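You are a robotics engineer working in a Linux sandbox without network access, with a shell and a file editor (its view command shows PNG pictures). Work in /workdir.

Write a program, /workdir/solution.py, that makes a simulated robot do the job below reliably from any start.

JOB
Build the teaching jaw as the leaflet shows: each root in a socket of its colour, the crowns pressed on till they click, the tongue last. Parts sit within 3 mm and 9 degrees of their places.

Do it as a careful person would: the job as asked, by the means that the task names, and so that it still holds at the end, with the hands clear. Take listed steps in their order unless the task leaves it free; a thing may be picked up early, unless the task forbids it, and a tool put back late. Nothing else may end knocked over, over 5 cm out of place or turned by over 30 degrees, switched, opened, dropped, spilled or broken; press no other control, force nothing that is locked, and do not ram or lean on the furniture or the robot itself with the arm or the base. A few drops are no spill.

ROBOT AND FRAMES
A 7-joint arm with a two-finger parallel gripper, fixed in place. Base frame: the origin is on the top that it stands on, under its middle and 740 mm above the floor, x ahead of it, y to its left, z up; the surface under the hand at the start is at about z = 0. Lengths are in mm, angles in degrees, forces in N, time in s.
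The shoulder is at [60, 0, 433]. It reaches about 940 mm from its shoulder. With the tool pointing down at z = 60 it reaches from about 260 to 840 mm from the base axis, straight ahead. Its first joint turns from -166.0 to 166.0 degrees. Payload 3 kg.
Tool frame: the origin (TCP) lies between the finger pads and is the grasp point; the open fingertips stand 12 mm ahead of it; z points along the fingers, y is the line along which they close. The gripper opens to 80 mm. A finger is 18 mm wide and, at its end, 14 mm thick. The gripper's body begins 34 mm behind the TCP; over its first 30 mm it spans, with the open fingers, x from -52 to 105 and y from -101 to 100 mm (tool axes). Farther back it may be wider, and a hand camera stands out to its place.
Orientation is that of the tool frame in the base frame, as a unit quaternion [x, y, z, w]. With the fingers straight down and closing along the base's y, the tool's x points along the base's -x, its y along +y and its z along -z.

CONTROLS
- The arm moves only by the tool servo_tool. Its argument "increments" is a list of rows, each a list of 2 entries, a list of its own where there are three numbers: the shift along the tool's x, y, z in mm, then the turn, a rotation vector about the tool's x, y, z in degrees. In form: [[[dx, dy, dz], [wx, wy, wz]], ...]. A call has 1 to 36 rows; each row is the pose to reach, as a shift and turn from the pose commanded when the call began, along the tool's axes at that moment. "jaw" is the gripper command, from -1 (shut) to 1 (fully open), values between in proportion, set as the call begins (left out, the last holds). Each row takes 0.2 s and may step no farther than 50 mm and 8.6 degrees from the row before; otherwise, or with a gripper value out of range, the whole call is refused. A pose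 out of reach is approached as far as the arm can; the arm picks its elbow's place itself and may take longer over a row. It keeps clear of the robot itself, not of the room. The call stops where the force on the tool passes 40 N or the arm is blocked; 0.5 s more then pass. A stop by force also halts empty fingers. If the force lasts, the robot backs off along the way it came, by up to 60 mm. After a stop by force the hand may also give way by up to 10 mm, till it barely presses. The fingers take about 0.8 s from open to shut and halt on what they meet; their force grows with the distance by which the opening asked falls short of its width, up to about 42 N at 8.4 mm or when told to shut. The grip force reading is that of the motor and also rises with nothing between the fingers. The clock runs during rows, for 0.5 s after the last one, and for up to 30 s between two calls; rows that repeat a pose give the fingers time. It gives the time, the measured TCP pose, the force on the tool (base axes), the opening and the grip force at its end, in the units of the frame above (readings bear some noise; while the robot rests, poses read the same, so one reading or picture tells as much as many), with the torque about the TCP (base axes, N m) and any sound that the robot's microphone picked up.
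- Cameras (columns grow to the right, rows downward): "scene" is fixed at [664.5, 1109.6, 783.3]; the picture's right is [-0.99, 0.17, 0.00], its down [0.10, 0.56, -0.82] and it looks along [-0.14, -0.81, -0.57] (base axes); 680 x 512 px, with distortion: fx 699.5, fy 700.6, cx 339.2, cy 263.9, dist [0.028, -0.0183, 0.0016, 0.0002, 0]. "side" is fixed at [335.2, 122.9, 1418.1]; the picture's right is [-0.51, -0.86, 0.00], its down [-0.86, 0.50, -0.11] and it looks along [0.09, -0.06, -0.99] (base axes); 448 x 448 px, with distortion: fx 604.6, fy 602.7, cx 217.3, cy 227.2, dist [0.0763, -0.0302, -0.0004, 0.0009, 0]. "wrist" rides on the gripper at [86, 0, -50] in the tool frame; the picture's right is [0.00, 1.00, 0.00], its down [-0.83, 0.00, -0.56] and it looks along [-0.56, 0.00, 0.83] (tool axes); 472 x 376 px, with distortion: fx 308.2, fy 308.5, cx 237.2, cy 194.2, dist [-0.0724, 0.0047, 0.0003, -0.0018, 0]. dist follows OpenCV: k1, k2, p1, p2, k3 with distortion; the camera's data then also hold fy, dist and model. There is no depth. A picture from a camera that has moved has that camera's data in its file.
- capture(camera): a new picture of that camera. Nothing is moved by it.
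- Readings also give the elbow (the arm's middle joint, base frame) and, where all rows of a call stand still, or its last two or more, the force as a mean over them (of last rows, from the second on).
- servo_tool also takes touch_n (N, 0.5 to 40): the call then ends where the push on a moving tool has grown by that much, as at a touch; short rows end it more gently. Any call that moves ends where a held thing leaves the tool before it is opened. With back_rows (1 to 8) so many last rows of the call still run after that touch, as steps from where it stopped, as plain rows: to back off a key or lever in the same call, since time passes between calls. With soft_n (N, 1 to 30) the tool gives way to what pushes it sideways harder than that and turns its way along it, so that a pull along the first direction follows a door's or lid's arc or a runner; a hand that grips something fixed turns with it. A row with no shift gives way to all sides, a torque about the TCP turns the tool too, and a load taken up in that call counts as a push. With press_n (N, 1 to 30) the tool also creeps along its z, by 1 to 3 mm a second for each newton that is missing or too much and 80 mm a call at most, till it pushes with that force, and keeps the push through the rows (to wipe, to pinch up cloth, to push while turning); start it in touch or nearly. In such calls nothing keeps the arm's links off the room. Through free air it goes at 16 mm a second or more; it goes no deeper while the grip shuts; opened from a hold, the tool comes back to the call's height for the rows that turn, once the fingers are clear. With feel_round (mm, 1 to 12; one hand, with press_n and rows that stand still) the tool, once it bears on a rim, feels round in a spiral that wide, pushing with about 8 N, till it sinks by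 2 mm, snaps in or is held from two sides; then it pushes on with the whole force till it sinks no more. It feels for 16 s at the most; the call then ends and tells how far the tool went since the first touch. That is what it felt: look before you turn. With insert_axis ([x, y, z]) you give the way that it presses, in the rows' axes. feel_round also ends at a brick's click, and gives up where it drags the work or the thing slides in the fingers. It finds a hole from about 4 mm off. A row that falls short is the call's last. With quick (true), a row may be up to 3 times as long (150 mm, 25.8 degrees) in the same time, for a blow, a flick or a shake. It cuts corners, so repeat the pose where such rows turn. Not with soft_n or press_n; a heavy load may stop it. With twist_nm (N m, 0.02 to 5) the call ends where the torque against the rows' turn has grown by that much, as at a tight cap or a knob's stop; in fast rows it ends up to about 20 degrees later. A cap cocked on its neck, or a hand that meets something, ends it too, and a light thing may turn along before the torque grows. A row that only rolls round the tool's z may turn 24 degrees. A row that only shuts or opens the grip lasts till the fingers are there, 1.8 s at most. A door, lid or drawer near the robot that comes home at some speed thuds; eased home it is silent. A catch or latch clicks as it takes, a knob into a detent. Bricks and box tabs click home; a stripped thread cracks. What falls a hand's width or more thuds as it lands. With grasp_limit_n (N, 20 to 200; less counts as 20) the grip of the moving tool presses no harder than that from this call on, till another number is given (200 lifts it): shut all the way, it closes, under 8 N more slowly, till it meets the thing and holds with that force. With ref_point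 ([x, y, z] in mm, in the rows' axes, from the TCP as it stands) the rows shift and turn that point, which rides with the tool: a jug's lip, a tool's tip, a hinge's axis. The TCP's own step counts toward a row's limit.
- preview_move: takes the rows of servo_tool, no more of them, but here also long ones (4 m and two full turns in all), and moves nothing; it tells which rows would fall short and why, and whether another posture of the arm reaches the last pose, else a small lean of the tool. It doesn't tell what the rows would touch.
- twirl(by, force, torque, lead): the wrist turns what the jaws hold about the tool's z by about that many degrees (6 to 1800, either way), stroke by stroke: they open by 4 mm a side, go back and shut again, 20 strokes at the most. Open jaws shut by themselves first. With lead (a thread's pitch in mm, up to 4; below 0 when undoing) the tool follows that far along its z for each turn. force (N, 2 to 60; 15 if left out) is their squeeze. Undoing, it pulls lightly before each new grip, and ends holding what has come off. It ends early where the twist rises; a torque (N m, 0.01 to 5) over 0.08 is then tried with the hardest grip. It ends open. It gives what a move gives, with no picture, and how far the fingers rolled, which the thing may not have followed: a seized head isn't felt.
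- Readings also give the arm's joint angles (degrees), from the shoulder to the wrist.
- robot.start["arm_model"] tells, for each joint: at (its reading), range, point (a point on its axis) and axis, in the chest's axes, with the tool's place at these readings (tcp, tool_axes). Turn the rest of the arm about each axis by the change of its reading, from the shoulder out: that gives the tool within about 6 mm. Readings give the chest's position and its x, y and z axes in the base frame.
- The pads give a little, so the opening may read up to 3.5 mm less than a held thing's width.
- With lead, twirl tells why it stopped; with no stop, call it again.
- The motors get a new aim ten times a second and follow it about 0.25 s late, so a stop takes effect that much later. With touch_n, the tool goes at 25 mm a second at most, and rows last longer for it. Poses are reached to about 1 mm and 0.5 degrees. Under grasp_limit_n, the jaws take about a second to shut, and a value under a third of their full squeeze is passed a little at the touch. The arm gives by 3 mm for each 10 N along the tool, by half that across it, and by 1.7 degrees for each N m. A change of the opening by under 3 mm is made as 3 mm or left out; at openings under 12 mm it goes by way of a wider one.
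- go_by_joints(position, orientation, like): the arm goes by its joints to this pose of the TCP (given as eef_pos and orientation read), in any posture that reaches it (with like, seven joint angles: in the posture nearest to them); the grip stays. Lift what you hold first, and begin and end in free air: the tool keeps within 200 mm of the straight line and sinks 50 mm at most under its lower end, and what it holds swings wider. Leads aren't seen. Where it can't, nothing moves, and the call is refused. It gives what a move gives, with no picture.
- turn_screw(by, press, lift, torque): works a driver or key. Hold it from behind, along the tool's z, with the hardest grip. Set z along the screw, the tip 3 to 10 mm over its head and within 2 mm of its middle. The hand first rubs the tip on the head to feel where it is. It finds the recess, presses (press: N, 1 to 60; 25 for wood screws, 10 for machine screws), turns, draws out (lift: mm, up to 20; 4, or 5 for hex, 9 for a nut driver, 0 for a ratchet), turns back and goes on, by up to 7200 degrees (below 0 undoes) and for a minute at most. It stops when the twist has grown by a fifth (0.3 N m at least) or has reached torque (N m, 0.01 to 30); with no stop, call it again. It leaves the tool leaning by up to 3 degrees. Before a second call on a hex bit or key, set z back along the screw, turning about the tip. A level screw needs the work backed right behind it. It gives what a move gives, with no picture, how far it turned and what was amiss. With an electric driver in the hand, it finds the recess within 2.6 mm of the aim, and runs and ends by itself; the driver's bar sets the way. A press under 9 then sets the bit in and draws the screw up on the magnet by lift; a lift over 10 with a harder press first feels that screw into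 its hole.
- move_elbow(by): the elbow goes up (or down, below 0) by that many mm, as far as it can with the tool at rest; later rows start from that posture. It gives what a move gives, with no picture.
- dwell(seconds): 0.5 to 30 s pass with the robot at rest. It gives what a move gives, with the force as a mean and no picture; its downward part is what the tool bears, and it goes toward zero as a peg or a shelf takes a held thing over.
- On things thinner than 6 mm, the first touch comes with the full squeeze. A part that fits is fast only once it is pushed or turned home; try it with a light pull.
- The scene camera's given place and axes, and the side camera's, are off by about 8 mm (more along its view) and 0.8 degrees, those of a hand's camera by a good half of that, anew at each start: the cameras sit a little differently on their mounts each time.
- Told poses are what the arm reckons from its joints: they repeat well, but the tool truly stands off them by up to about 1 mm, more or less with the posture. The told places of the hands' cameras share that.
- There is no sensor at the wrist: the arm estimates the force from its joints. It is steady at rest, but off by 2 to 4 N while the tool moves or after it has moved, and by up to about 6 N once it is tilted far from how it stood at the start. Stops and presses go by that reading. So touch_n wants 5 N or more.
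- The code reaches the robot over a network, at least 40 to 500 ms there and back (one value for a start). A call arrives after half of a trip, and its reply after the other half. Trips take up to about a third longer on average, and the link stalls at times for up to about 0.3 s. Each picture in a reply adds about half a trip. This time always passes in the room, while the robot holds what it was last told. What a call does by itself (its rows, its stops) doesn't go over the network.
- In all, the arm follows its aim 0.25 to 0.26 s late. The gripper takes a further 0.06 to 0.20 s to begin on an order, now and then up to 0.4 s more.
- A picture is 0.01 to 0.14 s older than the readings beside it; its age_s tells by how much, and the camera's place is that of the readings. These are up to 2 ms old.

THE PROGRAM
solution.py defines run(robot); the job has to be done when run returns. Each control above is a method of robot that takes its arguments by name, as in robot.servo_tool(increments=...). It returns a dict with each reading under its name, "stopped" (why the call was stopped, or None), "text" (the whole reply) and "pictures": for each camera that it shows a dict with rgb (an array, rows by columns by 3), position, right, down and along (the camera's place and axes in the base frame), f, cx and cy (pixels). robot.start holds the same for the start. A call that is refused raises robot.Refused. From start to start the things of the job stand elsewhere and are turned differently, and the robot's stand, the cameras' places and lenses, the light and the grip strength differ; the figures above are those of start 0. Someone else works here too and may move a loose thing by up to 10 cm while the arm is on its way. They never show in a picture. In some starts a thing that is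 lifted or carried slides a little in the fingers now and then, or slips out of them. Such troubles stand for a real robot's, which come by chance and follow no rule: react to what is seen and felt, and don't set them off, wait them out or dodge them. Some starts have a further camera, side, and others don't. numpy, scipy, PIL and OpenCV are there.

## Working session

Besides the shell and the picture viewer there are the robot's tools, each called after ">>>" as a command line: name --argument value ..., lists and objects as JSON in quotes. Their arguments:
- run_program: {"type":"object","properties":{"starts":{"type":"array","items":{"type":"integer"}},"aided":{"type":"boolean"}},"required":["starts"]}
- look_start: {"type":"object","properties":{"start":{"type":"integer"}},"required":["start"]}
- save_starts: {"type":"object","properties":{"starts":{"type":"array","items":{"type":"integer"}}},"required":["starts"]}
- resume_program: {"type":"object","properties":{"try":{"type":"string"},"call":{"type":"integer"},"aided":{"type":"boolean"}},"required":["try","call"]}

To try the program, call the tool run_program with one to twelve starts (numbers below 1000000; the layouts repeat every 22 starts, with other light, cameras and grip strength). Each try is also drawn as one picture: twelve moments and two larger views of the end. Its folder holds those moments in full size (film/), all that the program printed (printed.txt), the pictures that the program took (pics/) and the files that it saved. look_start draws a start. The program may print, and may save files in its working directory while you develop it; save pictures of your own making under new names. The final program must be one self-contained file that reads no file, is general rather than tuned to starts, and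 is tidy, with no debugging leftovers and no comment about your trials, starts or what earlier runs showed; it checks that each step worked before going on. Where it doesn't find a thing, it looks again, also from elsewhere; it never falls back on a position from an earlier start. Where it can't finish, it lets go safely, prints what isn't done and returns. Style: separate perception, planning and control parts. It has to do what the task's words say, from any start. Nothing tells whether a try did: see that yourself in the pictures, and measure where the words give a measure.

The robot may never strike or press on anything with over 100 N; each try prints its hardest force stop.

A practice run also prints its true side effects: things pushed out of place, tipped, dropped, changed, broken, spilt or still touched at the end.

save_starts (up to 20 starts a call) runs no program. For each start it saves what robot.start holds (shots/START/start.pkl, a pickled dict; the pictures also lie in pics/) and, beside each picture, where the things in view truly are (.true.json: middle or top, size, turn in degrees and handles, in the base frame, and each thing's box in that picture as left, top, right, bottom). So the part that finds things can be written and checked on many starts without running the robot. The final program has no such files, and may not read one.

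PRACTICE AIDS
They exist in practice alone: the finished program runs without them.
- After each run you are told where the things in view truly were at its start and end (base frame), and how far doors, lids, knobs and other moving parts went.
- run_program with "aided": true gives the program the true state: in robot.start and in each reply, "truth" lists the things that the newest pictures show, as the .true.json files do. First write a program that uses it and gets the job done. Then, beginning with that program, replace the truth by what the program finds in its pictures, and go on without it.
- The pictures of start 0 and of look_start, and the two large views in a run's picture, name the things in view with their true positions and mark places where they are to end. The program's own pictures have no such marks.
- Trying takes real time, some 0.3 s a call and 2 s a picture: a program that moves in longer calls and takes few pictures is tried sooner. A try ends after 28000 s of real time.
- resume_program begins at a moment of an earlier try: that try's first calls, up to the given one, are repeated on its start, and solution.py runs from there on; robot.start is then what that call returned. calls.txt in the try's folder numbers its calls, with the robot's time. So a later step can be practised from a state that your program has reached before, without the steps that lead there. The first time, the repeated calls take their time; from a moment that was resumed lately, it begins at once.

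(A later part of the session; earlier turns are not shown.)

```bash
cd /workdir && sed -n '1,12p;36,50p;215,305p' runs/023_start62/out.txt | cut -c1-200; tail -5 runs/023_start62/out.txt | cut -c1-200; ls runs/023_start62
```

```text
[54 p27 t77] survey [] ['leaflet', 'tray', 'tray', 'glove box', 'jar'] 0.41
[60 p30 t119]    unmoved tray 0.65 n277 [1.4 0. ]
[60 p30 t119]    close 0.65 0.52 n224 =0.29
[60 p30 t119] incisor [199.1  75.1  28.8] yaw -129 tilt 0 lean60 askew0 roll0 w16.9+9 tcp[ 0. -0. 41.] tools 60->60 cost6.0 seat3 z18
[67 p30 t149]    STOPPED True
[67 p30 t149] Setback: the arm finds no way to the incisor.
[76 p33 t162]    unmoved tray 0.58 n126 [0.9 0.2]
[76 p33 t162]    close 0.66 0.68 n290 =0.40
[76 p33 t162] incisor [ 334.6 -111.5   24.8] yaw -143 tilt 0 lean0 askew0 roll0 w16.9+9 tcp[-0.  0. 38.] tools 0->0 cost1.9 seat3 z18
[78 p34 t171]    hover 0.67 0.61 87 [0.5 0.6] [0.  0.6] 0.64 0.67
[82 p34 t179]    grip 16.9 16.9
[86 p35 t186]    hold 0.27 [-0.1  0.4 -0.5] [0.3 0.2 0.8]
[146 p51 t286]    close 0.67 0.47 n258 =0.28
[146 p51 t286] incisor [199.4  75.   28.8] yaw -130 tilt 0 lean45 askew0 roll0 w16.9+9 tcp[ 0.  9. 44.] tools 45->45 cost7.0 TABLE [175. 325.] tilt0
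[149 p51 t316]    STOPPED True
[149 p51 t316] Setback: the arm finds no way to the incisor.
[157 p54 t328]    unmoved tray 0.65 n265 [1.4 0. ]
[157 p54 t328]    close 0.67 0.51 n234 =0.29
[157 p54 t328] incisor [199.2  75.2  28.8] yaw -130 tilt 0 lean50 askew0 roll0 w16.2+9 tcp[ 0.  7. 30.] tools 50->50 cost9.0 TABLE [175. 325.] tilt0
[160 p55 t360]    hover 0.53 0.66 51 [0.6 0.1] [0.2 0.1] 0.60 0.52
[164 p55 t368]    grip 14.1 16.2
[168 p56 t376]    hold 0.16 [-0.1  0.1 -0.7] [-0.  -0.1 -0.1]
[172 p56 t384] Setback: the incisor slipped out of the fingers.
[183 p60 t398]    about [175. 325.   0.] [1]
[190 p63 t424]    close 0.70 0.70 n318 =0.44
[190 p63 t424] incisor [208.5 283.4   6.1] yaw 157 tilt 83 lean90 askew0 roll0 w17.1+9 tcp[11. -0. 38.] tools 10->0 cost7.3 TABLE [287. 447.] tilt90
[192 p64 t456]    hover 0.72 0.74 100 [0.5 0.5] [0.1 0.7] 0.68 0.72
[597 p159 t1220]    THUMB True [0.2 0.9 1.8]
[601 p160 t1225]    seating gold crown 0 0.66 0.48 n137 proud -0.1 ratio 8.67 [0.2 0.5 0.1]
[609 p163 t1238]    close 0.65 0.78 n321 =0.45
[609 p163 t1238] white crown [768.7 389.3   9. ] yaw 1 tilt 0 lean20 askew0 roll0 w29.5+9 tcp[ 0. -0. 18.] tools 20->20 cost3.0 TABLE [475. 500.] tilt0
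[611 p164 t1248]    hover 0.72 0.82 138 [0.3 0.5] [0.1 0.2] 0.65 0.79
[616 p164 t1257]    grip 28.8 29.5
[621 p165 t1263]    hold 0.24 [ 0.  -0.1 -0.9] [-0.4 -1.   0.2]
[624 p165 t1270]    short -0.7 [0.2 0.2] [1.4, 0.5, -0.1] False 
[634 p168 t1283]    close 0.62 0.66 n313 =0.36
[634 p168 t1283] white crown [475.1 500.7   9. ] yaw 60 tilt 0 lean0 askew0 roll0 w29.5+9 tcp[ 0.  0. 14.] tools 0->0 cost1.1 seat0 z45
[636 p169 t1290]    hover 0.68 0.70 128 [0.5 0.4] [0.1 0.2] 0.62 0.67
[641 p169 t1299]    grip 29.0 29.5
[646 p170 t1306]    hold 0.17 [-0.1 -0.  -0.3] [-0.2 -0.1 -0.3]
[646 p170 t1306]    jaw 0.53/0.43 n192 shift 0.6
[649 p170 t1311]    short 0.3 [ 0.2 -0.2] [-1.6, 0.1, 5.9] True 
[653 p171 t1315]    seating white crown 0 0.71 0.78 n126 proud 0.5 ratio 8.86 [ 0.6 -0.3 -0.1]
[660 p174 t1328] Setback: the steel crown isn't where it was.
[670 p178 t1342]    unmoved tray 0.00 n0 [0. 0.]
[670 p178 t1342]    about [828. 310.   8.] [1]
[677 p181 t1355] Setback: the steel crown isn't where it was.
[687 p185 t1369]    unmoved tray 0.00 n0 [0. 0.]
[687 p185 t1369]    about [828. 310.  10.] [1]
[694 p188 t1384]    unmoved tray 0.67 n294 [0.6 0. ]
[694 p188 t1384] Setback: the steel crown isn't where it was.
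[703 p192 t1403]    unmoved jaw 0.00 n0 [0. 0.]
[703 p192 t1403]    unmoved tray 0.65 n397 [0.9 0. ]
[703 p192 t1403]    about [229.  76.  30.] [1]
[710 p195 t1428]    unmoved jaw 0.00 n0 [0. 0.]
[710 p195 t1428]    unmoved tray 0.65 n308 [0.1 0. ]
[710 p195 t1428] Setback: the steel crown isn't where it was.
[719 p199 t1450]    unmoved jaw 0.44 n77 [5.1 0. ]
[719 p199 t1450]    unmoved tray 0.55 n405 [0.7 0. ]
[719 p199 t1450]    about [263.  95.  24.] [1]
[727 p203 t1479]    unmoved jaw 0.00 n0 [0. 0.]
[727 p203 t1479]    unmoved tray 0.58 n405 [0.7 0.1]
[727 p203 t1479]    search [229. 166.  20.] [1]
[735 p207 t1499]    unmoved jaw 0.38 n492 [1. 0.]
[735 p207 t1499]    unmoved tray 0.61 n453 [0.4 0.1]
[735 p207 t1499]    search [350.  62.  20.] [1]
[741 p210 t1531]    unmoved jaw 0.00 n0 [0. 0.]
[741 p210 t1531]    unmoved tray 0.67 n317 [0.2 0.1]
[741 p210 t1531] Setback: the steel crown isn't where it was.
[750 p214 t1554]    unmoved jaw 0.41 n88 [4.  0.4]
[750 p214 t1554]    unmoved tray 0.58 n443 [1.2 0.1]
[750 p214 t1554]    about [267.  80.  29.] [1]
[756 p217 t1581]    unmoved tray 0.66 n273 [1.2 0.2]
[756 p217 t1581] Setback: the steel crown isn't where it was.
[765 p221 t1598]    unmoved jaw 0.00 n0 [0. 0.]
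[765 p221 t1598]    unmoved tray 0.66 n456 [1.2 0.1]
[765 p221 t1598]    about [226.  32.  26.] [1]
[771 p224 t1620]    unmoved tray 0.68 n259 [1.7 0. ]
[771 p224 t1620]    close 0.31 0.52 n156 =0.13
[771 p224 t1620] Setback: what looks like the steel crown may be something else.
[778 p227 t1643]    unmoved jaw 0.50 n413 [0.6 0. ]
[778 p227 t1643] Setback: the steel crown isn't where it was.
[794 p233 t1677]    find jaw True [0.3 0.1] 0.41
[794 p233 t1677]    seating steel crown 0 0.19 0.16 n219 proud -2.2 ratio 0.23 [-0.6  0.1 -0.1]
[802 p237 t1691]    unmoved jaw 0.48 n684 [0.4 0.1]
[802 p237 t1691]    unmoved tray 0.49 n149 [1.2 0. ]
[802 p237 t1691]    unmoved tray 0.69 n15 [4.  0.1]
[802 p237 t1691]    about [423. 165.  25.] [1]
[808 p240 t1718]    unmoved tray 0.64 n265 [1.3 0.1]
[808 p240 t1718]    close 0.19 0.83 n157 =0.13
[808 p240 t1718] Setback: what looks like the steel crown may be something else.
[816 p243 t1739]    unmoved tray 0.68 n230 [1.5 0.2]
[816 p243 t1739] Setback: the steel crown isn't where it was.
[830 p249 t1772]    find jaw True [0.1 0. ] 0.43
[830 p249 t1772]    seating gold crown 0 0.54 0.44 n539 proud 0.2 ratio 2.77 [ 0.7 -0.3 -1.3]
[830 p249 t1772]    seating white crown 0 0.56 0.60 n469 proud 0.2 ratio 3.77 [ 0.6 -1.  -0.7]
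[830 p249 t1772]    seating premolar stump 0 0.58 0.46 n206 proud 0.1 ratio 2.72 [ 1.2 -0.2  0.4]
[830 p249 t1772]    seating wisdom tooth 0 0.58 0.49 n408 proud 0.3 ratio 3.78 [0.3 0.4 0.3]
[830 p249 t1772]    seating wisdom tooth 1 0.52 0.50 n409 proud -0.1 ratio 4.65 [ 0.5 -1.  -0.4]
[830 p249 t1772]    seating molar 0 0.51 0.57 n426 proud 0.3 ratio 3.21 [-0.9  0.4 -0.8]
[830 p249 t1772]    seating molar 1 0.52 0.51 n433 proud 0.0 ratio 3.48 [-1.1  0.1  0.5]
[830 p249 t1772]    seating premolar 0 0.56 0.50 n308 proud 0.1 ratio 2.58 [-0.8 -0.2  0.4]
[830 p249 t1772]    seating premolar 1 0.50 0.46 n310 proud -0.0 ratio 2.15 [-0.4 -0.2  0.2]
[830 p249 t1772]    seating premolar 2 0.52 0.49 n316 proud -0.2 ratio 2.88 [-0.2  0.5  0.3]
[830 p249 t1772]    seating canine 0 0.59 0.47 n278 proud 0.2 ratio 2.51 [-1.2 -0.  -0.3]
[830 p249 t1772]    seating canine 1 0.50 0.68 n260 proud 0.3 ratio 2.26 [-0.6  0.2  0.1]
[830 p249 t1772]    seating incisor 0 0.59 0.44 n251 proud 0.0 ratio 2.75 [0.4 0.3 0.3]
[830 p249 t1772]    seating incisor 1 0.61 0.45 n254 proud 0.1 ratio 2.81 [ 0.8  0.1 -0.3]
[830 p249 t1772]    seating incisor 2 0.62 0.41 n237 proud 0.1 ratio 2.71 [0.4 0.1 0.2]
[830 p249 t1772]    seating incisor 3 0.56 0.45 n224 proud 0.1 ratio 2.67 [ 0.4 -0.5  0.4]
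[882 p275 t1858] survey [] ['leaflet', 'tray', 'tray', 'jar'] 0.41
[890 p279 t1897]    unmoved jaw 0.00 n0 [0. 0.]
[890 p279 t1897]    unmoved tray 0.66 n376 [0.7 0.1]
[890 p279 t1897]    about [200.  49.  26.] [1]
[897 p282 t1924]    unmoved jaw 0.47 n428 [0.3 0.1]
[897 p282 t1924] Setback: the steel crown isn't where it was.
[912 p288 t1948]    find jaw True [0.2 0. ] 0.43
[912 p288 t1948]    seating steel crown 0 0.18 0.21 n313 proud 17.9 ratio 0.20 [-1.1 -0.9  0.5]
  File "solution.py", line 2412, in g
    if o['clock'] > 3300 and not _STATE.get('aborted'): _STATE['aborted'] = 1; raise KeyError('DEV ABORT')
                                                                               ^^^^^^^^^^^^^^^^^^^^^^^^^^^
KeyError: 'DEV ABORT'

calls.txt
calls2.txt
film
film.png
log.pkl
out.txt
pics
printed.txt
solution.py
```

```bash
cd /workdir && cat src/50_job.py
```

```text
# ======================================================================================
# The job
# ======================================================================================

# Before the table has been seen, the hand keeps high; after that, above anything that a part could be.
UNSEEN = Thing(Shape("unseen things", [(None, block([170, 1300], [-1000, 1100], [0, 270])),
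                                       (None, block([-300, 1300], [240, 1100], [0, 270])),
                                       (None, block([-300, 1300], [-1000, -150], [0, 270]))]), np.eye(4))
LOW_THINGS = Thing(Shape("low things", [(None, block([-300, 1300], [-1000, 1100], [0, 60]))]), np.eye(4))


class Setback(Exception):
    """A step didn't go as planned."""


class Job:
    def __init__(self, robot):
        self.arm = Arm(robot)
        self.planner = Planner(Kinematics(robot.start))
        self.scene = Scene()
        self.ceiling = UNSEEN
        self.held = self.as_taken = None
        self.way_out = []
        self.trail = []
        self.last_seen = None
        self.searched = []
        self.unclicked = set()
        self.doubtful = False

    # ---- getting about

    @property
    def obstacles(self):
        return self.scene.things + [self.ceiling]

    @property
    def in_hand(self):
        """The held part in the base frame; self.held has it in the tool's."""
        return Thing(self.held.shape, self.arm.pose @ self.held.pose)

    def hand(self):
        """The hand, and the part that it holds, as balls."""
        balls = hand_balls(round(self.arm.gap))
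        if self.held is None:
            return balls
        corners = place(self.held.pose, self.held.shape.corners[::5])
        return np.vstack([balls, np.c_[corners, np.ones(len(corners))]])

    def check_hold(self):
        if self.held is None:
            return
        if self.arm.stopped:
            self.arm.stay(2)
        if self.arm.gap < self.held.shape.half[:2].min() * 0.6:
            name, self.last_seen = self.held.shape.name, self.in_hand.middle * (1, 1, 0)
            self.held, self.searched = None, []
            raise Setback(f"the {name} slipped out of the fingers")

    def travel(self, tool, posture):
        """Swings the arm to a pose, around the obstacles; tells whether it got there."""
        arm, here = self.arm, Roadmap.START
        roads = Roadmap(self.planner, arm.joints, posture, self.trail, self.hand(), self.obstacles)
        for _ in range(12):
            if (there := roads.after(here)) is None:
                break
            target = tool if there == Roadmap.GOAL else self.planner.kinematics.forward(roads.stops[there])[0][0]
            try:
                arm.swing(target, roads.stops[there])
            except arm.robot.Refused:
                if not roads.straight(here, there):
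                    roads.close(here, there)
                    continue
                arm.move(target, 80)
            self.trail, here = [roads.stops[here], *self.trail[:4]], there
            stopped = arm.stopped or difference(arm.pose, target)[0] > 5
            self.check_hold()
            if stopped:
                print("   STOPPED", stopped)  # DEV
                return False
            if here == Roadmap.GOAL:
                return True
        print("   NO ROUTE", roads.stops[0], posture.round())  # DEV
        return False

    def enter(self, site, tool):
        """Goes down from a site's hover to the tool pose, as far as nothing resists."""
        entry, hover = self.way_out = site.way_out(tool)
        self.arm.move(hover, 60, 0)
        if np.linalg.norm((hover - entry)[:2, 3]) > 1 and not self.arm.feel(entry):
            return False
        return self.arm.feel(tool) or (not self.arm.struck and self.arm.feel(tool))

    def leave(self):
        """Goes back up the way the hand came down, or else straight up till it is clear of all low things."""
        arm = self.arm
        if self.way_out:
            (entry, hover), self.way_out = self.way_out, []
            if (rise := entry[2, 3] - arm.pose[2, 3]) > 1:
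                arm.move(shifted(arm.commanded, rise * UP), 50, 0)
                self.check_hold()
            arm.move(hover, 80)
        else:
            balls = carried(arm.pose, self.hand())
            if (rise := CARRY_HEIGHT - (balls[:, 2] - balls[:, 3]).min()) > 10:
                arm.move(shifted(arm.commanded, rise * UP), 80)
        self.check_hold()

    # ---- looking

    def tour(self, tools, spots, count):
        """Views of the spots from the most telling of these tool poses."""
        stops = list(self.planner.viewpoints(tools, spots, count, [], self.obstacles, self.scene.standing,
                                             self.arm.cameras["wrist"], self.arm.joints, self.hand()))
        views = []
        while stops:
            tool, posture = stops.pop(np.argmin([np.abs(q - self.arm.joints).max() for _, q in stops]))
            if self.travel(tool, posture):
                views.append(self.arm.look())
                if self.held is not None:
                    views[-1].cover(views[-1].usable, self.in_hand, 0)
        return views

    def overview(self, centre):
        spots = place(centre, block(np.arange(-500, 501, 50), np.arange(-320, 331, 50), [20]))
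        spots = spots[(np.linalg.norm(spots[:, :2], axis=1) < 1000) & (depth(spots + 65 * UP, self.scene.stand) > 0)]
        places = place(centre, block(np.arange(-520, 521, 130), np.arange(-390, 391, 130), [305]))
        return self.tour(np.array([downward(at, heading) for at in places for heading in range(0, 360, 45)]), spots, 20)

    def close_views(self, target, spots, distances, count):
        tools = [aimed(target, heading, pitch, distance) for heading in range(0, 360, 30)
                 for pitch in (15, 34, 50, 62) for distance in distances]
        return self.tour(np.array(tools), spots, count)

    def jaw_views(self, distance=235):
        jaw = self.scene.jaw.pose
        return self.close_views(place(jaw, (0, -10, 40)), place(jaw, [(x, y, 75) for x, y, _ in ARCH]), [distance], 6)

    def find_jaw(self):
        """Finds the jaw anew from close by, and gives the views of it."""
        scene = self.scene
        for distance in (235, 330, 235):
            before, views = scene.jaw.pose, self.jaw_views(distance)
            found = views and scene.find_jaw(views)
            print("   find jaw", found, np.round(difference(before, scene.jaw.pose), 1), f"{scene.jaw_support:.2f}")  # DEV
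            if found and (distance < 300 or difference(before, scene.jaw.pose)[0] < 5):
                return views
        raise Setback("the jaw isn't where it was")

    def survey(self):
        """Looks over the whole table. While the jaw is empty, it also serves to calibrate the hand's camera."""
        arm, scene = self.arm, self.scene
        if scene.jaw is None:
            wide = arm.look("scene")
            wide.camera.balance([wide])
            scene.jaw = spot_jaw([wide])
            arm.move(shifted(arm.pose, max(0, 310 - arm.pose[2, 3]) * UP))
        views = self.overview(scene.jaw.pose if scene.jaw else flat(470, 100, 0, 90))
        if not views:
            raise Setback("the arm finds no way over the table")
        arm.cameras["wrist"].balance(views)
        self.searched = []
        if not scene.find_jaw(views, not scene.filled):
            raise Setback("the jaw isn't to be seen")
        for view in views:
            view.settle()
        scene.find_fixtures(views)
        self.ceiling = LOW_THINGS
        close = self.jaw_views()
        scene.find_jaw(views + close, not scene.filled)
        for view in views + close:
            view.settle()
        scene.find_jaw(close)
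        scene.find_fixtures(views)
        scene.find_all_parts(views + close)
        print("survey", [(k.name, len(k.seats) - len(scene.loose(k))) for k in KINDS if scene.lacks(k)], [t.shape.name for t in scene.fixtures], f"{scene.jaw_support:.2f}")  # DEV

    def inspect(self, centre, reach, count):
        """Looks closely at a square of the table."""
        target = np.r_[centre[:2], max(20, centre[2])]
        spots = target + block(*[np.linspace(-reach, reach, 5) * 0.6] * 2, [-10, 15])
        views = self.close_views(target, spots, np.array([1, 1.25, 1.7]) * max(175, 2 * reach), count)
        if not self.scene.unmoved(views, centre, reach + 30):
            self.survey()
        if views:
            self.scene.update(views, centre, reach + 30)
        return views

    def look_about(self, spot, kinds):
        """Looks about the spot where a part was lost. It may even have dropped into or onto its seat."""
        scene = self.scene
        if depth(spot + 5 * UP, scene.jaw) < 20:
            views = self.find_jaw()
            for kind, seat in [(kind, seat) for kind in kinds for seat in scene.open_seats(kind)]:
                part, home = scene.seating(kind, seat, views)
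                if part is not None:
                    self.doubtful |= not home
                    scene.filled.add((kind, seat))
                    self.unclicked |= {kind} & set(CROWN_OF.values())
        self.inspect(spot, 110, 4)
        print("   about", spot.round(), [len(scene.loose(kind)) for kind in kinds])  # DEV

    def search(self, kinds, lost):
        """Looks for missing parts: near where one was lost, on the trays, and then all over the table."""
        scene = self.scene
        tiles = place(scene.jaw.pose, block(np.arange(-480, 481, 160), np.arange(-320, 321, 160), [20]))
        tiles = [tile for tile in tiles if scene.table.margin(tile) > 0 and depth(tile + 65 * UP, scene.stand) > -40]
        tiles.sort(key=lambda tile: np.linalg.norm(tile - (scene.jaw.middle if lost is None else lost)))
        near = 0 if lost is None else 6
        for centre in tiles[:near] + [thing.middle for thing in scene.fixtures if thing.shape is TRAY] + tiles[near:]:
            if not any(map(scene.lacks, kinds)):
                return
            if all(np.linalg.norm(centre - done) > 30 for done in self.searched):
                self.searched.append(centre)
                self.inspect(centre, 110, 4)
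                print("   search", centre.round(), [len(scene.loose(kind)) for kind in kinds])  # DEV

    # ---- taking a part

    def transfers(self, part, without=None, leeway=0):
        return Transfers(self.planner, self.scene, part, self.arm.joints, without, leeway)

    def close_up(self, part):
        """Looks closely at a part, and gives it as it really stands, with the views."""
        views = self.inspect(part.middle, 40, 3)
        found = self.scene.nearest(part)
        if found is None:
            self.last_seen = part.middle
            raise Setback(f"the {part.shape.name} isn't where it was")
        print("   close", f"{found.support:.2f} {found.paint:.2f} n{found.count} ={found.score:.2f}")  # DEV
        if found.score < DIM and not self.scene.failures(part):
            raise Setback(f"what looks like the {part.shape.name} may be something else")
        return found.thing, views

    def make_room(self, part):
        """Puts aside a neighbour that leaves no way to take the part."""
        neighbours = [other for other in around(part.middle, self.scene.parts, 90) if other is not part]
        for other in sorted(neighbours, key=lambda other: np.linalg.norm(other.middle - part.middle))[:3]:
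            if self.transfers(part, other).plan():
                other, views = self.close_up(other)
                if plan := self.transfers(other).aside():
                    return self.carry(other, views, *plan)
        raise Setback(f"there is no way to take the {part.shape.name}")

    def drag(self, part, source, target):
        """Draws a part into the open with the tips of the shut fingers."""
        arm, way = self.arm, (target.rest - source.rest)[:3, 3]
        print("DRAG", part.shape.name, part.middle.round(), way.round(), tell_site(source, target))  # DEV
        self.planner.failed.append(source.tool)
        self.scene.suspects.append(part)
        arm.shut()
        if not self.travel(source.hover, source.posture):
            raise Setback(f"the arm finds no way to the {part.shape.name}")
        self.last_seen = part.middle + way / 2
        if self.enter(source, shifted(source.tool, 4 * UP)):
            arm.feel(shifted(source.tool, -6 * UP), 6)
            arm.wipe(way, 8)
            self.way_out = target.way_out(arm.pose) if not arm.stopped else self.way_out
        self.leave()
        arm.open(40)

    def pick(self, part, views, source):
        arm, scene, grasp, name = self.arm, self.scene, source.grasp, part.shape.name
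        self.planner.failed.append(source.tool)
        if not self.travel(source.hover, source.posture):
            raise Setback(f"the arm finds no way to the {name}")
        view, others = arm.look(), around(part.middle, scene.things_but(part))
        still = fit(part, [view], [1.5, 1], (1, 1, 1, 1, 1, 2), others)
        again = fit(part, views + [view], [1, 1, 0.8], UPRIGHT if tilt_of(part.pose) < 1 else FREE, others)
        print("   hover", f"{still.support:.2f} {still.paint:.2f} {still.count}", np.round(difference(still.thing.pose, part.pose), 1), np.round(difference(again.thing.pose, part.pose), 1), f"{again.support:.2f} {again.paint:.2f}")  # DEV
        if still.count > 30 and still.support * still.paint < 0.3 * again.support * again.paint:
            self.last_seen = part.middle
            raise Setback(f"the {name} has been moved")
        arm.open_exactly(grasp.width + grasp.play)
        if not self.enter(source, again.thing.pose @ grasp.pose):
            raise Setback(f"the hand met something on its way down to the {name}")
        if not arm.grip(grasp.width, min(grasp.width, 2 * part.shape.half[:2].min()) * 0.75 - 2):
            print("   grip", arm.gap, round(grasp.width, 1))  # DEV
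            self.last_seen = part.middle
            raise Setback(f"the fingers didn't close on the {name}")
        print("   grip", arm.gap, round(grasp.width, 1))  # DEV
        self.planner.failed.pop()
        scene.forget(part)
        self.held = Thing(part.shape, inverse(grasp.pose))
        self.as_taken = self.held.pose
        self.leave()

    # ---- putting it where it belongs

    def line_up(self, target, doubt, jaw_sure):
        """Hovers over the target and gives the tool pose that puts the part there, or None if the plan is outdated."""
        arm, scene, rest = self.arm, self.scene, target.rest
        if not self.travel(target.hover, target.posture):
            self.planner.failed.append(target.tool)
            return None
        view = arm.look()
        part = held_in(view, Thing(self.held.shape, arm.pose @ self.as_taken), doubt)
        self.held.pose = inverse(arm.pose) @ part.pose
        if target.seat is not None:
            jaw = scene.sight_jaw(view, part)
            if jaw is None and not jaw_sure:
                self.find_jaw()
                return None
            if jaw is not None:
                rest = jaw @ inverse(scene.jaw.pose) @ rest
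        tool = rest @ inverse(self.held.pose)
        return tool if np.less(difference(tool, target.tool), (5, 5)).all() else None

    def lay(self, target, tool):
        """Lowers the part, feeling round if it catches on a rim; tells whether it is down."""
        arm, kind = self.arm, self.held.shape

        def short():
            print("   short", round(arm.pose[2, 3] - tool[2, 3], 1), (arm.pose - tool)[:2, 3].round(1), arm.force, arm.clicked, (arm.stopped or "")[:40])  # DEV
            return arm.pose[2, 3] - tool[2, 3]

        arm.clicked, drop, allowed = False, 0, 6
        if kind.rooted and target.seat is not None:
            drop = target.rest[2, 3] - ROOT_FOOT
            allowed = max(12 - drop, 3)
            self.enter(target, shifted(tool, UP))
        elif self.enter(target, shifted(tool, 4 * UP)):
            arm.feel(shifted(tool, -1.5 * UP), 6)
        self.check_hold()
        if target.seat is not None and drop < 1 and allowed < short() < 27:
            arm.press(12, feel_round=4)
            self.check_hold()
        return arm.clicked or short() < allowed

    def push_home(self):
        """Presses the held tongue or crown onto its peg; tells whether that is done.

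        The fingers may slide down a crown, and must stop short of the gum.
        """
        arm = self.arm
        if self.held.shape is TONGUE:
            arm.press(22)
            return True
        if not arm.clicked:
            arm.tighten()
        return arm.press_till_click((18, 24), RIM_HEIGHT + FINGERTIP + 5.5)

    def press_from_above(self, crown):
        """Presses on a crown with the tips of the shut fingers; tells whether it clicked."""
        arm, hover = self.arm, self.arm.pose
        touch = shifted(hover, crown.middle + crown.shape.half[2] * UP - place(hover, (0, 0, FINGERTIP)))
        self.way_out = [hover, hover]
        arm.shut()
        arm.move(shifted(touch, 12 * UP), 50)
        arm.feel(touch, 10)
        clicked = arm.press_till_click((18, 24, 30, 30))
        print("   THUMB", clicked, (arm.pose - touch)[:3, 3].round(1))  # DEV
        self.leave()
        arm.open(40)
        return clicked

    def release(self, target):
        """Presses home what needs it, lets go, and makes sure that a seated part sits right."""
        arm, scene, kind = self.arm, self.scene, self.held.shape
        pressed = target.seat is None or kind.rooted or self.push_home()
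        self.check_hold()
        arm.open(arm.gap + target.grasp.play)
        self.held = None
        self.leave()
        if target.seat is None:
            part = Thing(kind, target.rest)
            scene.expect(stood(part, []) if tilt_of(part.pose) < 40 else part)
            return
        scene.filled.add((kind, target.seat))
        self.unclicked.discard(kind)
        if not pressed and not self.press_from_above(Thing(kind, scene.seat(kind, target.seat))):
            self.unclicked.add(kind)
        self.doubtful |= not scene.seating(kind, target.seat, [arm.look()])[1] or kind in self.unclicked

    def deliver(self, target):
        """Takes the held part to the target. After a failure it plans anew, and in the end only puts the part down."""
        kind, to_seat, jams, jaw_sure = self.held.shape, target.seat is not None, 0, False
        for attempt in range(12):
            jaw = self.scene.jaw
            tool = self.line_up(target, jams > 0, jaw_sure)
            jaw_sure = self.scene.jaw is not jaw and difference(self.scene.jaw.pose, jaw.pose)[0] < 2.5
            if tool is not None:
                if self.lay(target, tool):
                    return self.release(target)
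                print("JAM", kind.name)  # DEV
                self.leave()
                self.planner.failed.append(target.tool)
                jams += 1
                if kind.keyed and jams == 2 and target.seat is not None:
                    self.held.pose, self.as_taken = np.array([self.held.pose, self.as_taken]) @ flat(0, 0, 0, 180)
            grasp = Grasp(inverse(self.held.pose), self.arm.gap + 1, target.grasp.play)
            target = self.transfers(self.in_hand).onward(grasp, to_seat and jams < 4 and attempt < 8)
            if target is None:
                break
            print("   replanned", tell_site(target))  # DEV
        raise Setback(f"there is no way to put the {kind.name} down")

    def carry(self, part, views, source, target):
        print(part.shape.name, part.middle.round(1), f"yaw {yaw_of(part.pose):.0f} tilt {tilt_of(part.pose):.0f}", tell_site(source, target))  # DEV
        self.pick(part, views, source)
        self.deliver(target)

    def let_go(self):
        """Frees the hand: what it holds is lowered till it is borne."""
        arm = self.arm
        if self.held is not None:
            part, self.held = self.in_hand, None
            self.way_out = self.way_out or [arm.pose, arm.pose]
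            arm.feel(shifted(arm.pose, -place(part.pose, part.shape.corners)[:, 2].min() * UP))
            self.last_seen = part.middle * (1, 1, 0)
        arm.open(max(arm.gap + GRIP_PLAY, 20))
        self.leave()

    # ---- the steps

    def review(self):
        """Looks at the jaw from all round. A part that isn't home is put in again; an empty seat is open again."""
        scene, self.doubtful = self.scene, False
        views = self.find_jaw()
        for kind in KINDS[::-1]:
            for seat in range(len(kind.seats)):
                if (kind, seat) not in scene.filled or (CROWN_OF.get(kind), 0) in scene.filled:
                    continue
                part, home = scene.seating(kind, seat, views)
                if home and kind not in self.unclicked:
                    continue
                print("NOT HOME", kind.name, seat)  # DEV
                scene.filled.remove((kind, seat))
                self.last_seen = scene.seat(kind, seat)[:3, 3]
                if part is not None and (plan := self.transfers(part).plan()):
                    self.carry(part, views, *plan)

    def move_on(self, part):
        """Takes a part to its seat, or else to where it can be taken better. A lying one rolls, and drags badly."""
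        scene = self.scene
        part, views = self.close_up(part)
        hemmed_in = any(thing.shape in BYSTANDERS and depth(part.middle, thing) < 120 for thing in scene.fixtures)
        leeways = (0, 4, 8, 14) if hemmed_in else (0,)
        for leeway in leeways:
            transfers = self.transfers(part, leeway=leeway)
            print("   leeway", leeway) if leeway else None  # DEV
            if plan := transfers.plan():
                return self.carry(part, views, *plan)
            worth_dragging = scene.failures(part) < 2 and (tilt_of(part.pose) < 10 or leeway == leeways[-1])
            if worth_dragging and (plan := transfers.dragging()):
                return self.drag(part, *plan)
        self.make_room(part)

    def fit_one(self, kinds):
        """Moves one part of these kinds: tumbled ones first, and last those that have made trouble."""
        scene, lost, self.last_seen = self.scene, self.last_seen, None
        if lost is not None:
            self.look_about(lost, kinds)
        self.search(kinds, lost)
        if parts := [part for part in scene.parts if part.shape in kinds]:
            part = min(parts, key=lambda part: (scene.failures(part), tilt_of(part.pose) < 10,
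                                                np.linalg.norm(part.middle - self.arm.pose[:3, 3])))
            if not self.attempt(self.move_on, part):
                scene.suspects.append(part)

    def attempt(self, action, *arguments):
        """Tells whether an action went through; after a setback the hand is freed."""
        try:
            action(*arguments)
            return True
        except (Setback, self.arm.robot.Refused) as setback:
            print(f"Setback: {setback}.")
            self.let_go()
            return False

    def work(self, step):
        """Does one of the leaflet's steps, with tries to spare."""
        for _ in range(4 + sum(3 * len(self.scene.open_seats(kind)) for kind in step)):
            if kinds := [kind for kind in step if kind in self.scene.wanted]:
                self.attempt(self.fit_one, kinds)
                if self.doubtful:
                    self.attempt(self.review)

    def stage(self):
        """The first stage that isn't finished, or None."""
        return next((stage for stage in STAGES if set(sum(stage, [])) & set(self.scene.wanted)), None)

    def build(self):
        """Goes through the stages. One that is left unfinished is taken up again with a new look over the table."""
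        setbacks, surveyed = 0, False
        while (stage := self.stage()) is not None and setbacks < 4:
            if not surveyed:
                self.attempt(self.survey)
            if self.scene.table is not None:
                for step in stage:
                    self.work(step)
                self.attempt(self.review)
            surveyed = self.stage() not in STAGES[:STAGES.index(stage) + 1]
            setbacks += not surveyed


def run(robot):
    job = Job(robot)
    try:
        job.build()
    finally:
        job.let_go()
        for kind in job.scene.wanted:
            print(f"Not done: {len(job.scene.open_seats(kind))} x {kind.name} not fitted.")
        for kind in job.unclicked:
            print(f"Not done: the {kind.name} didn't click.")
```

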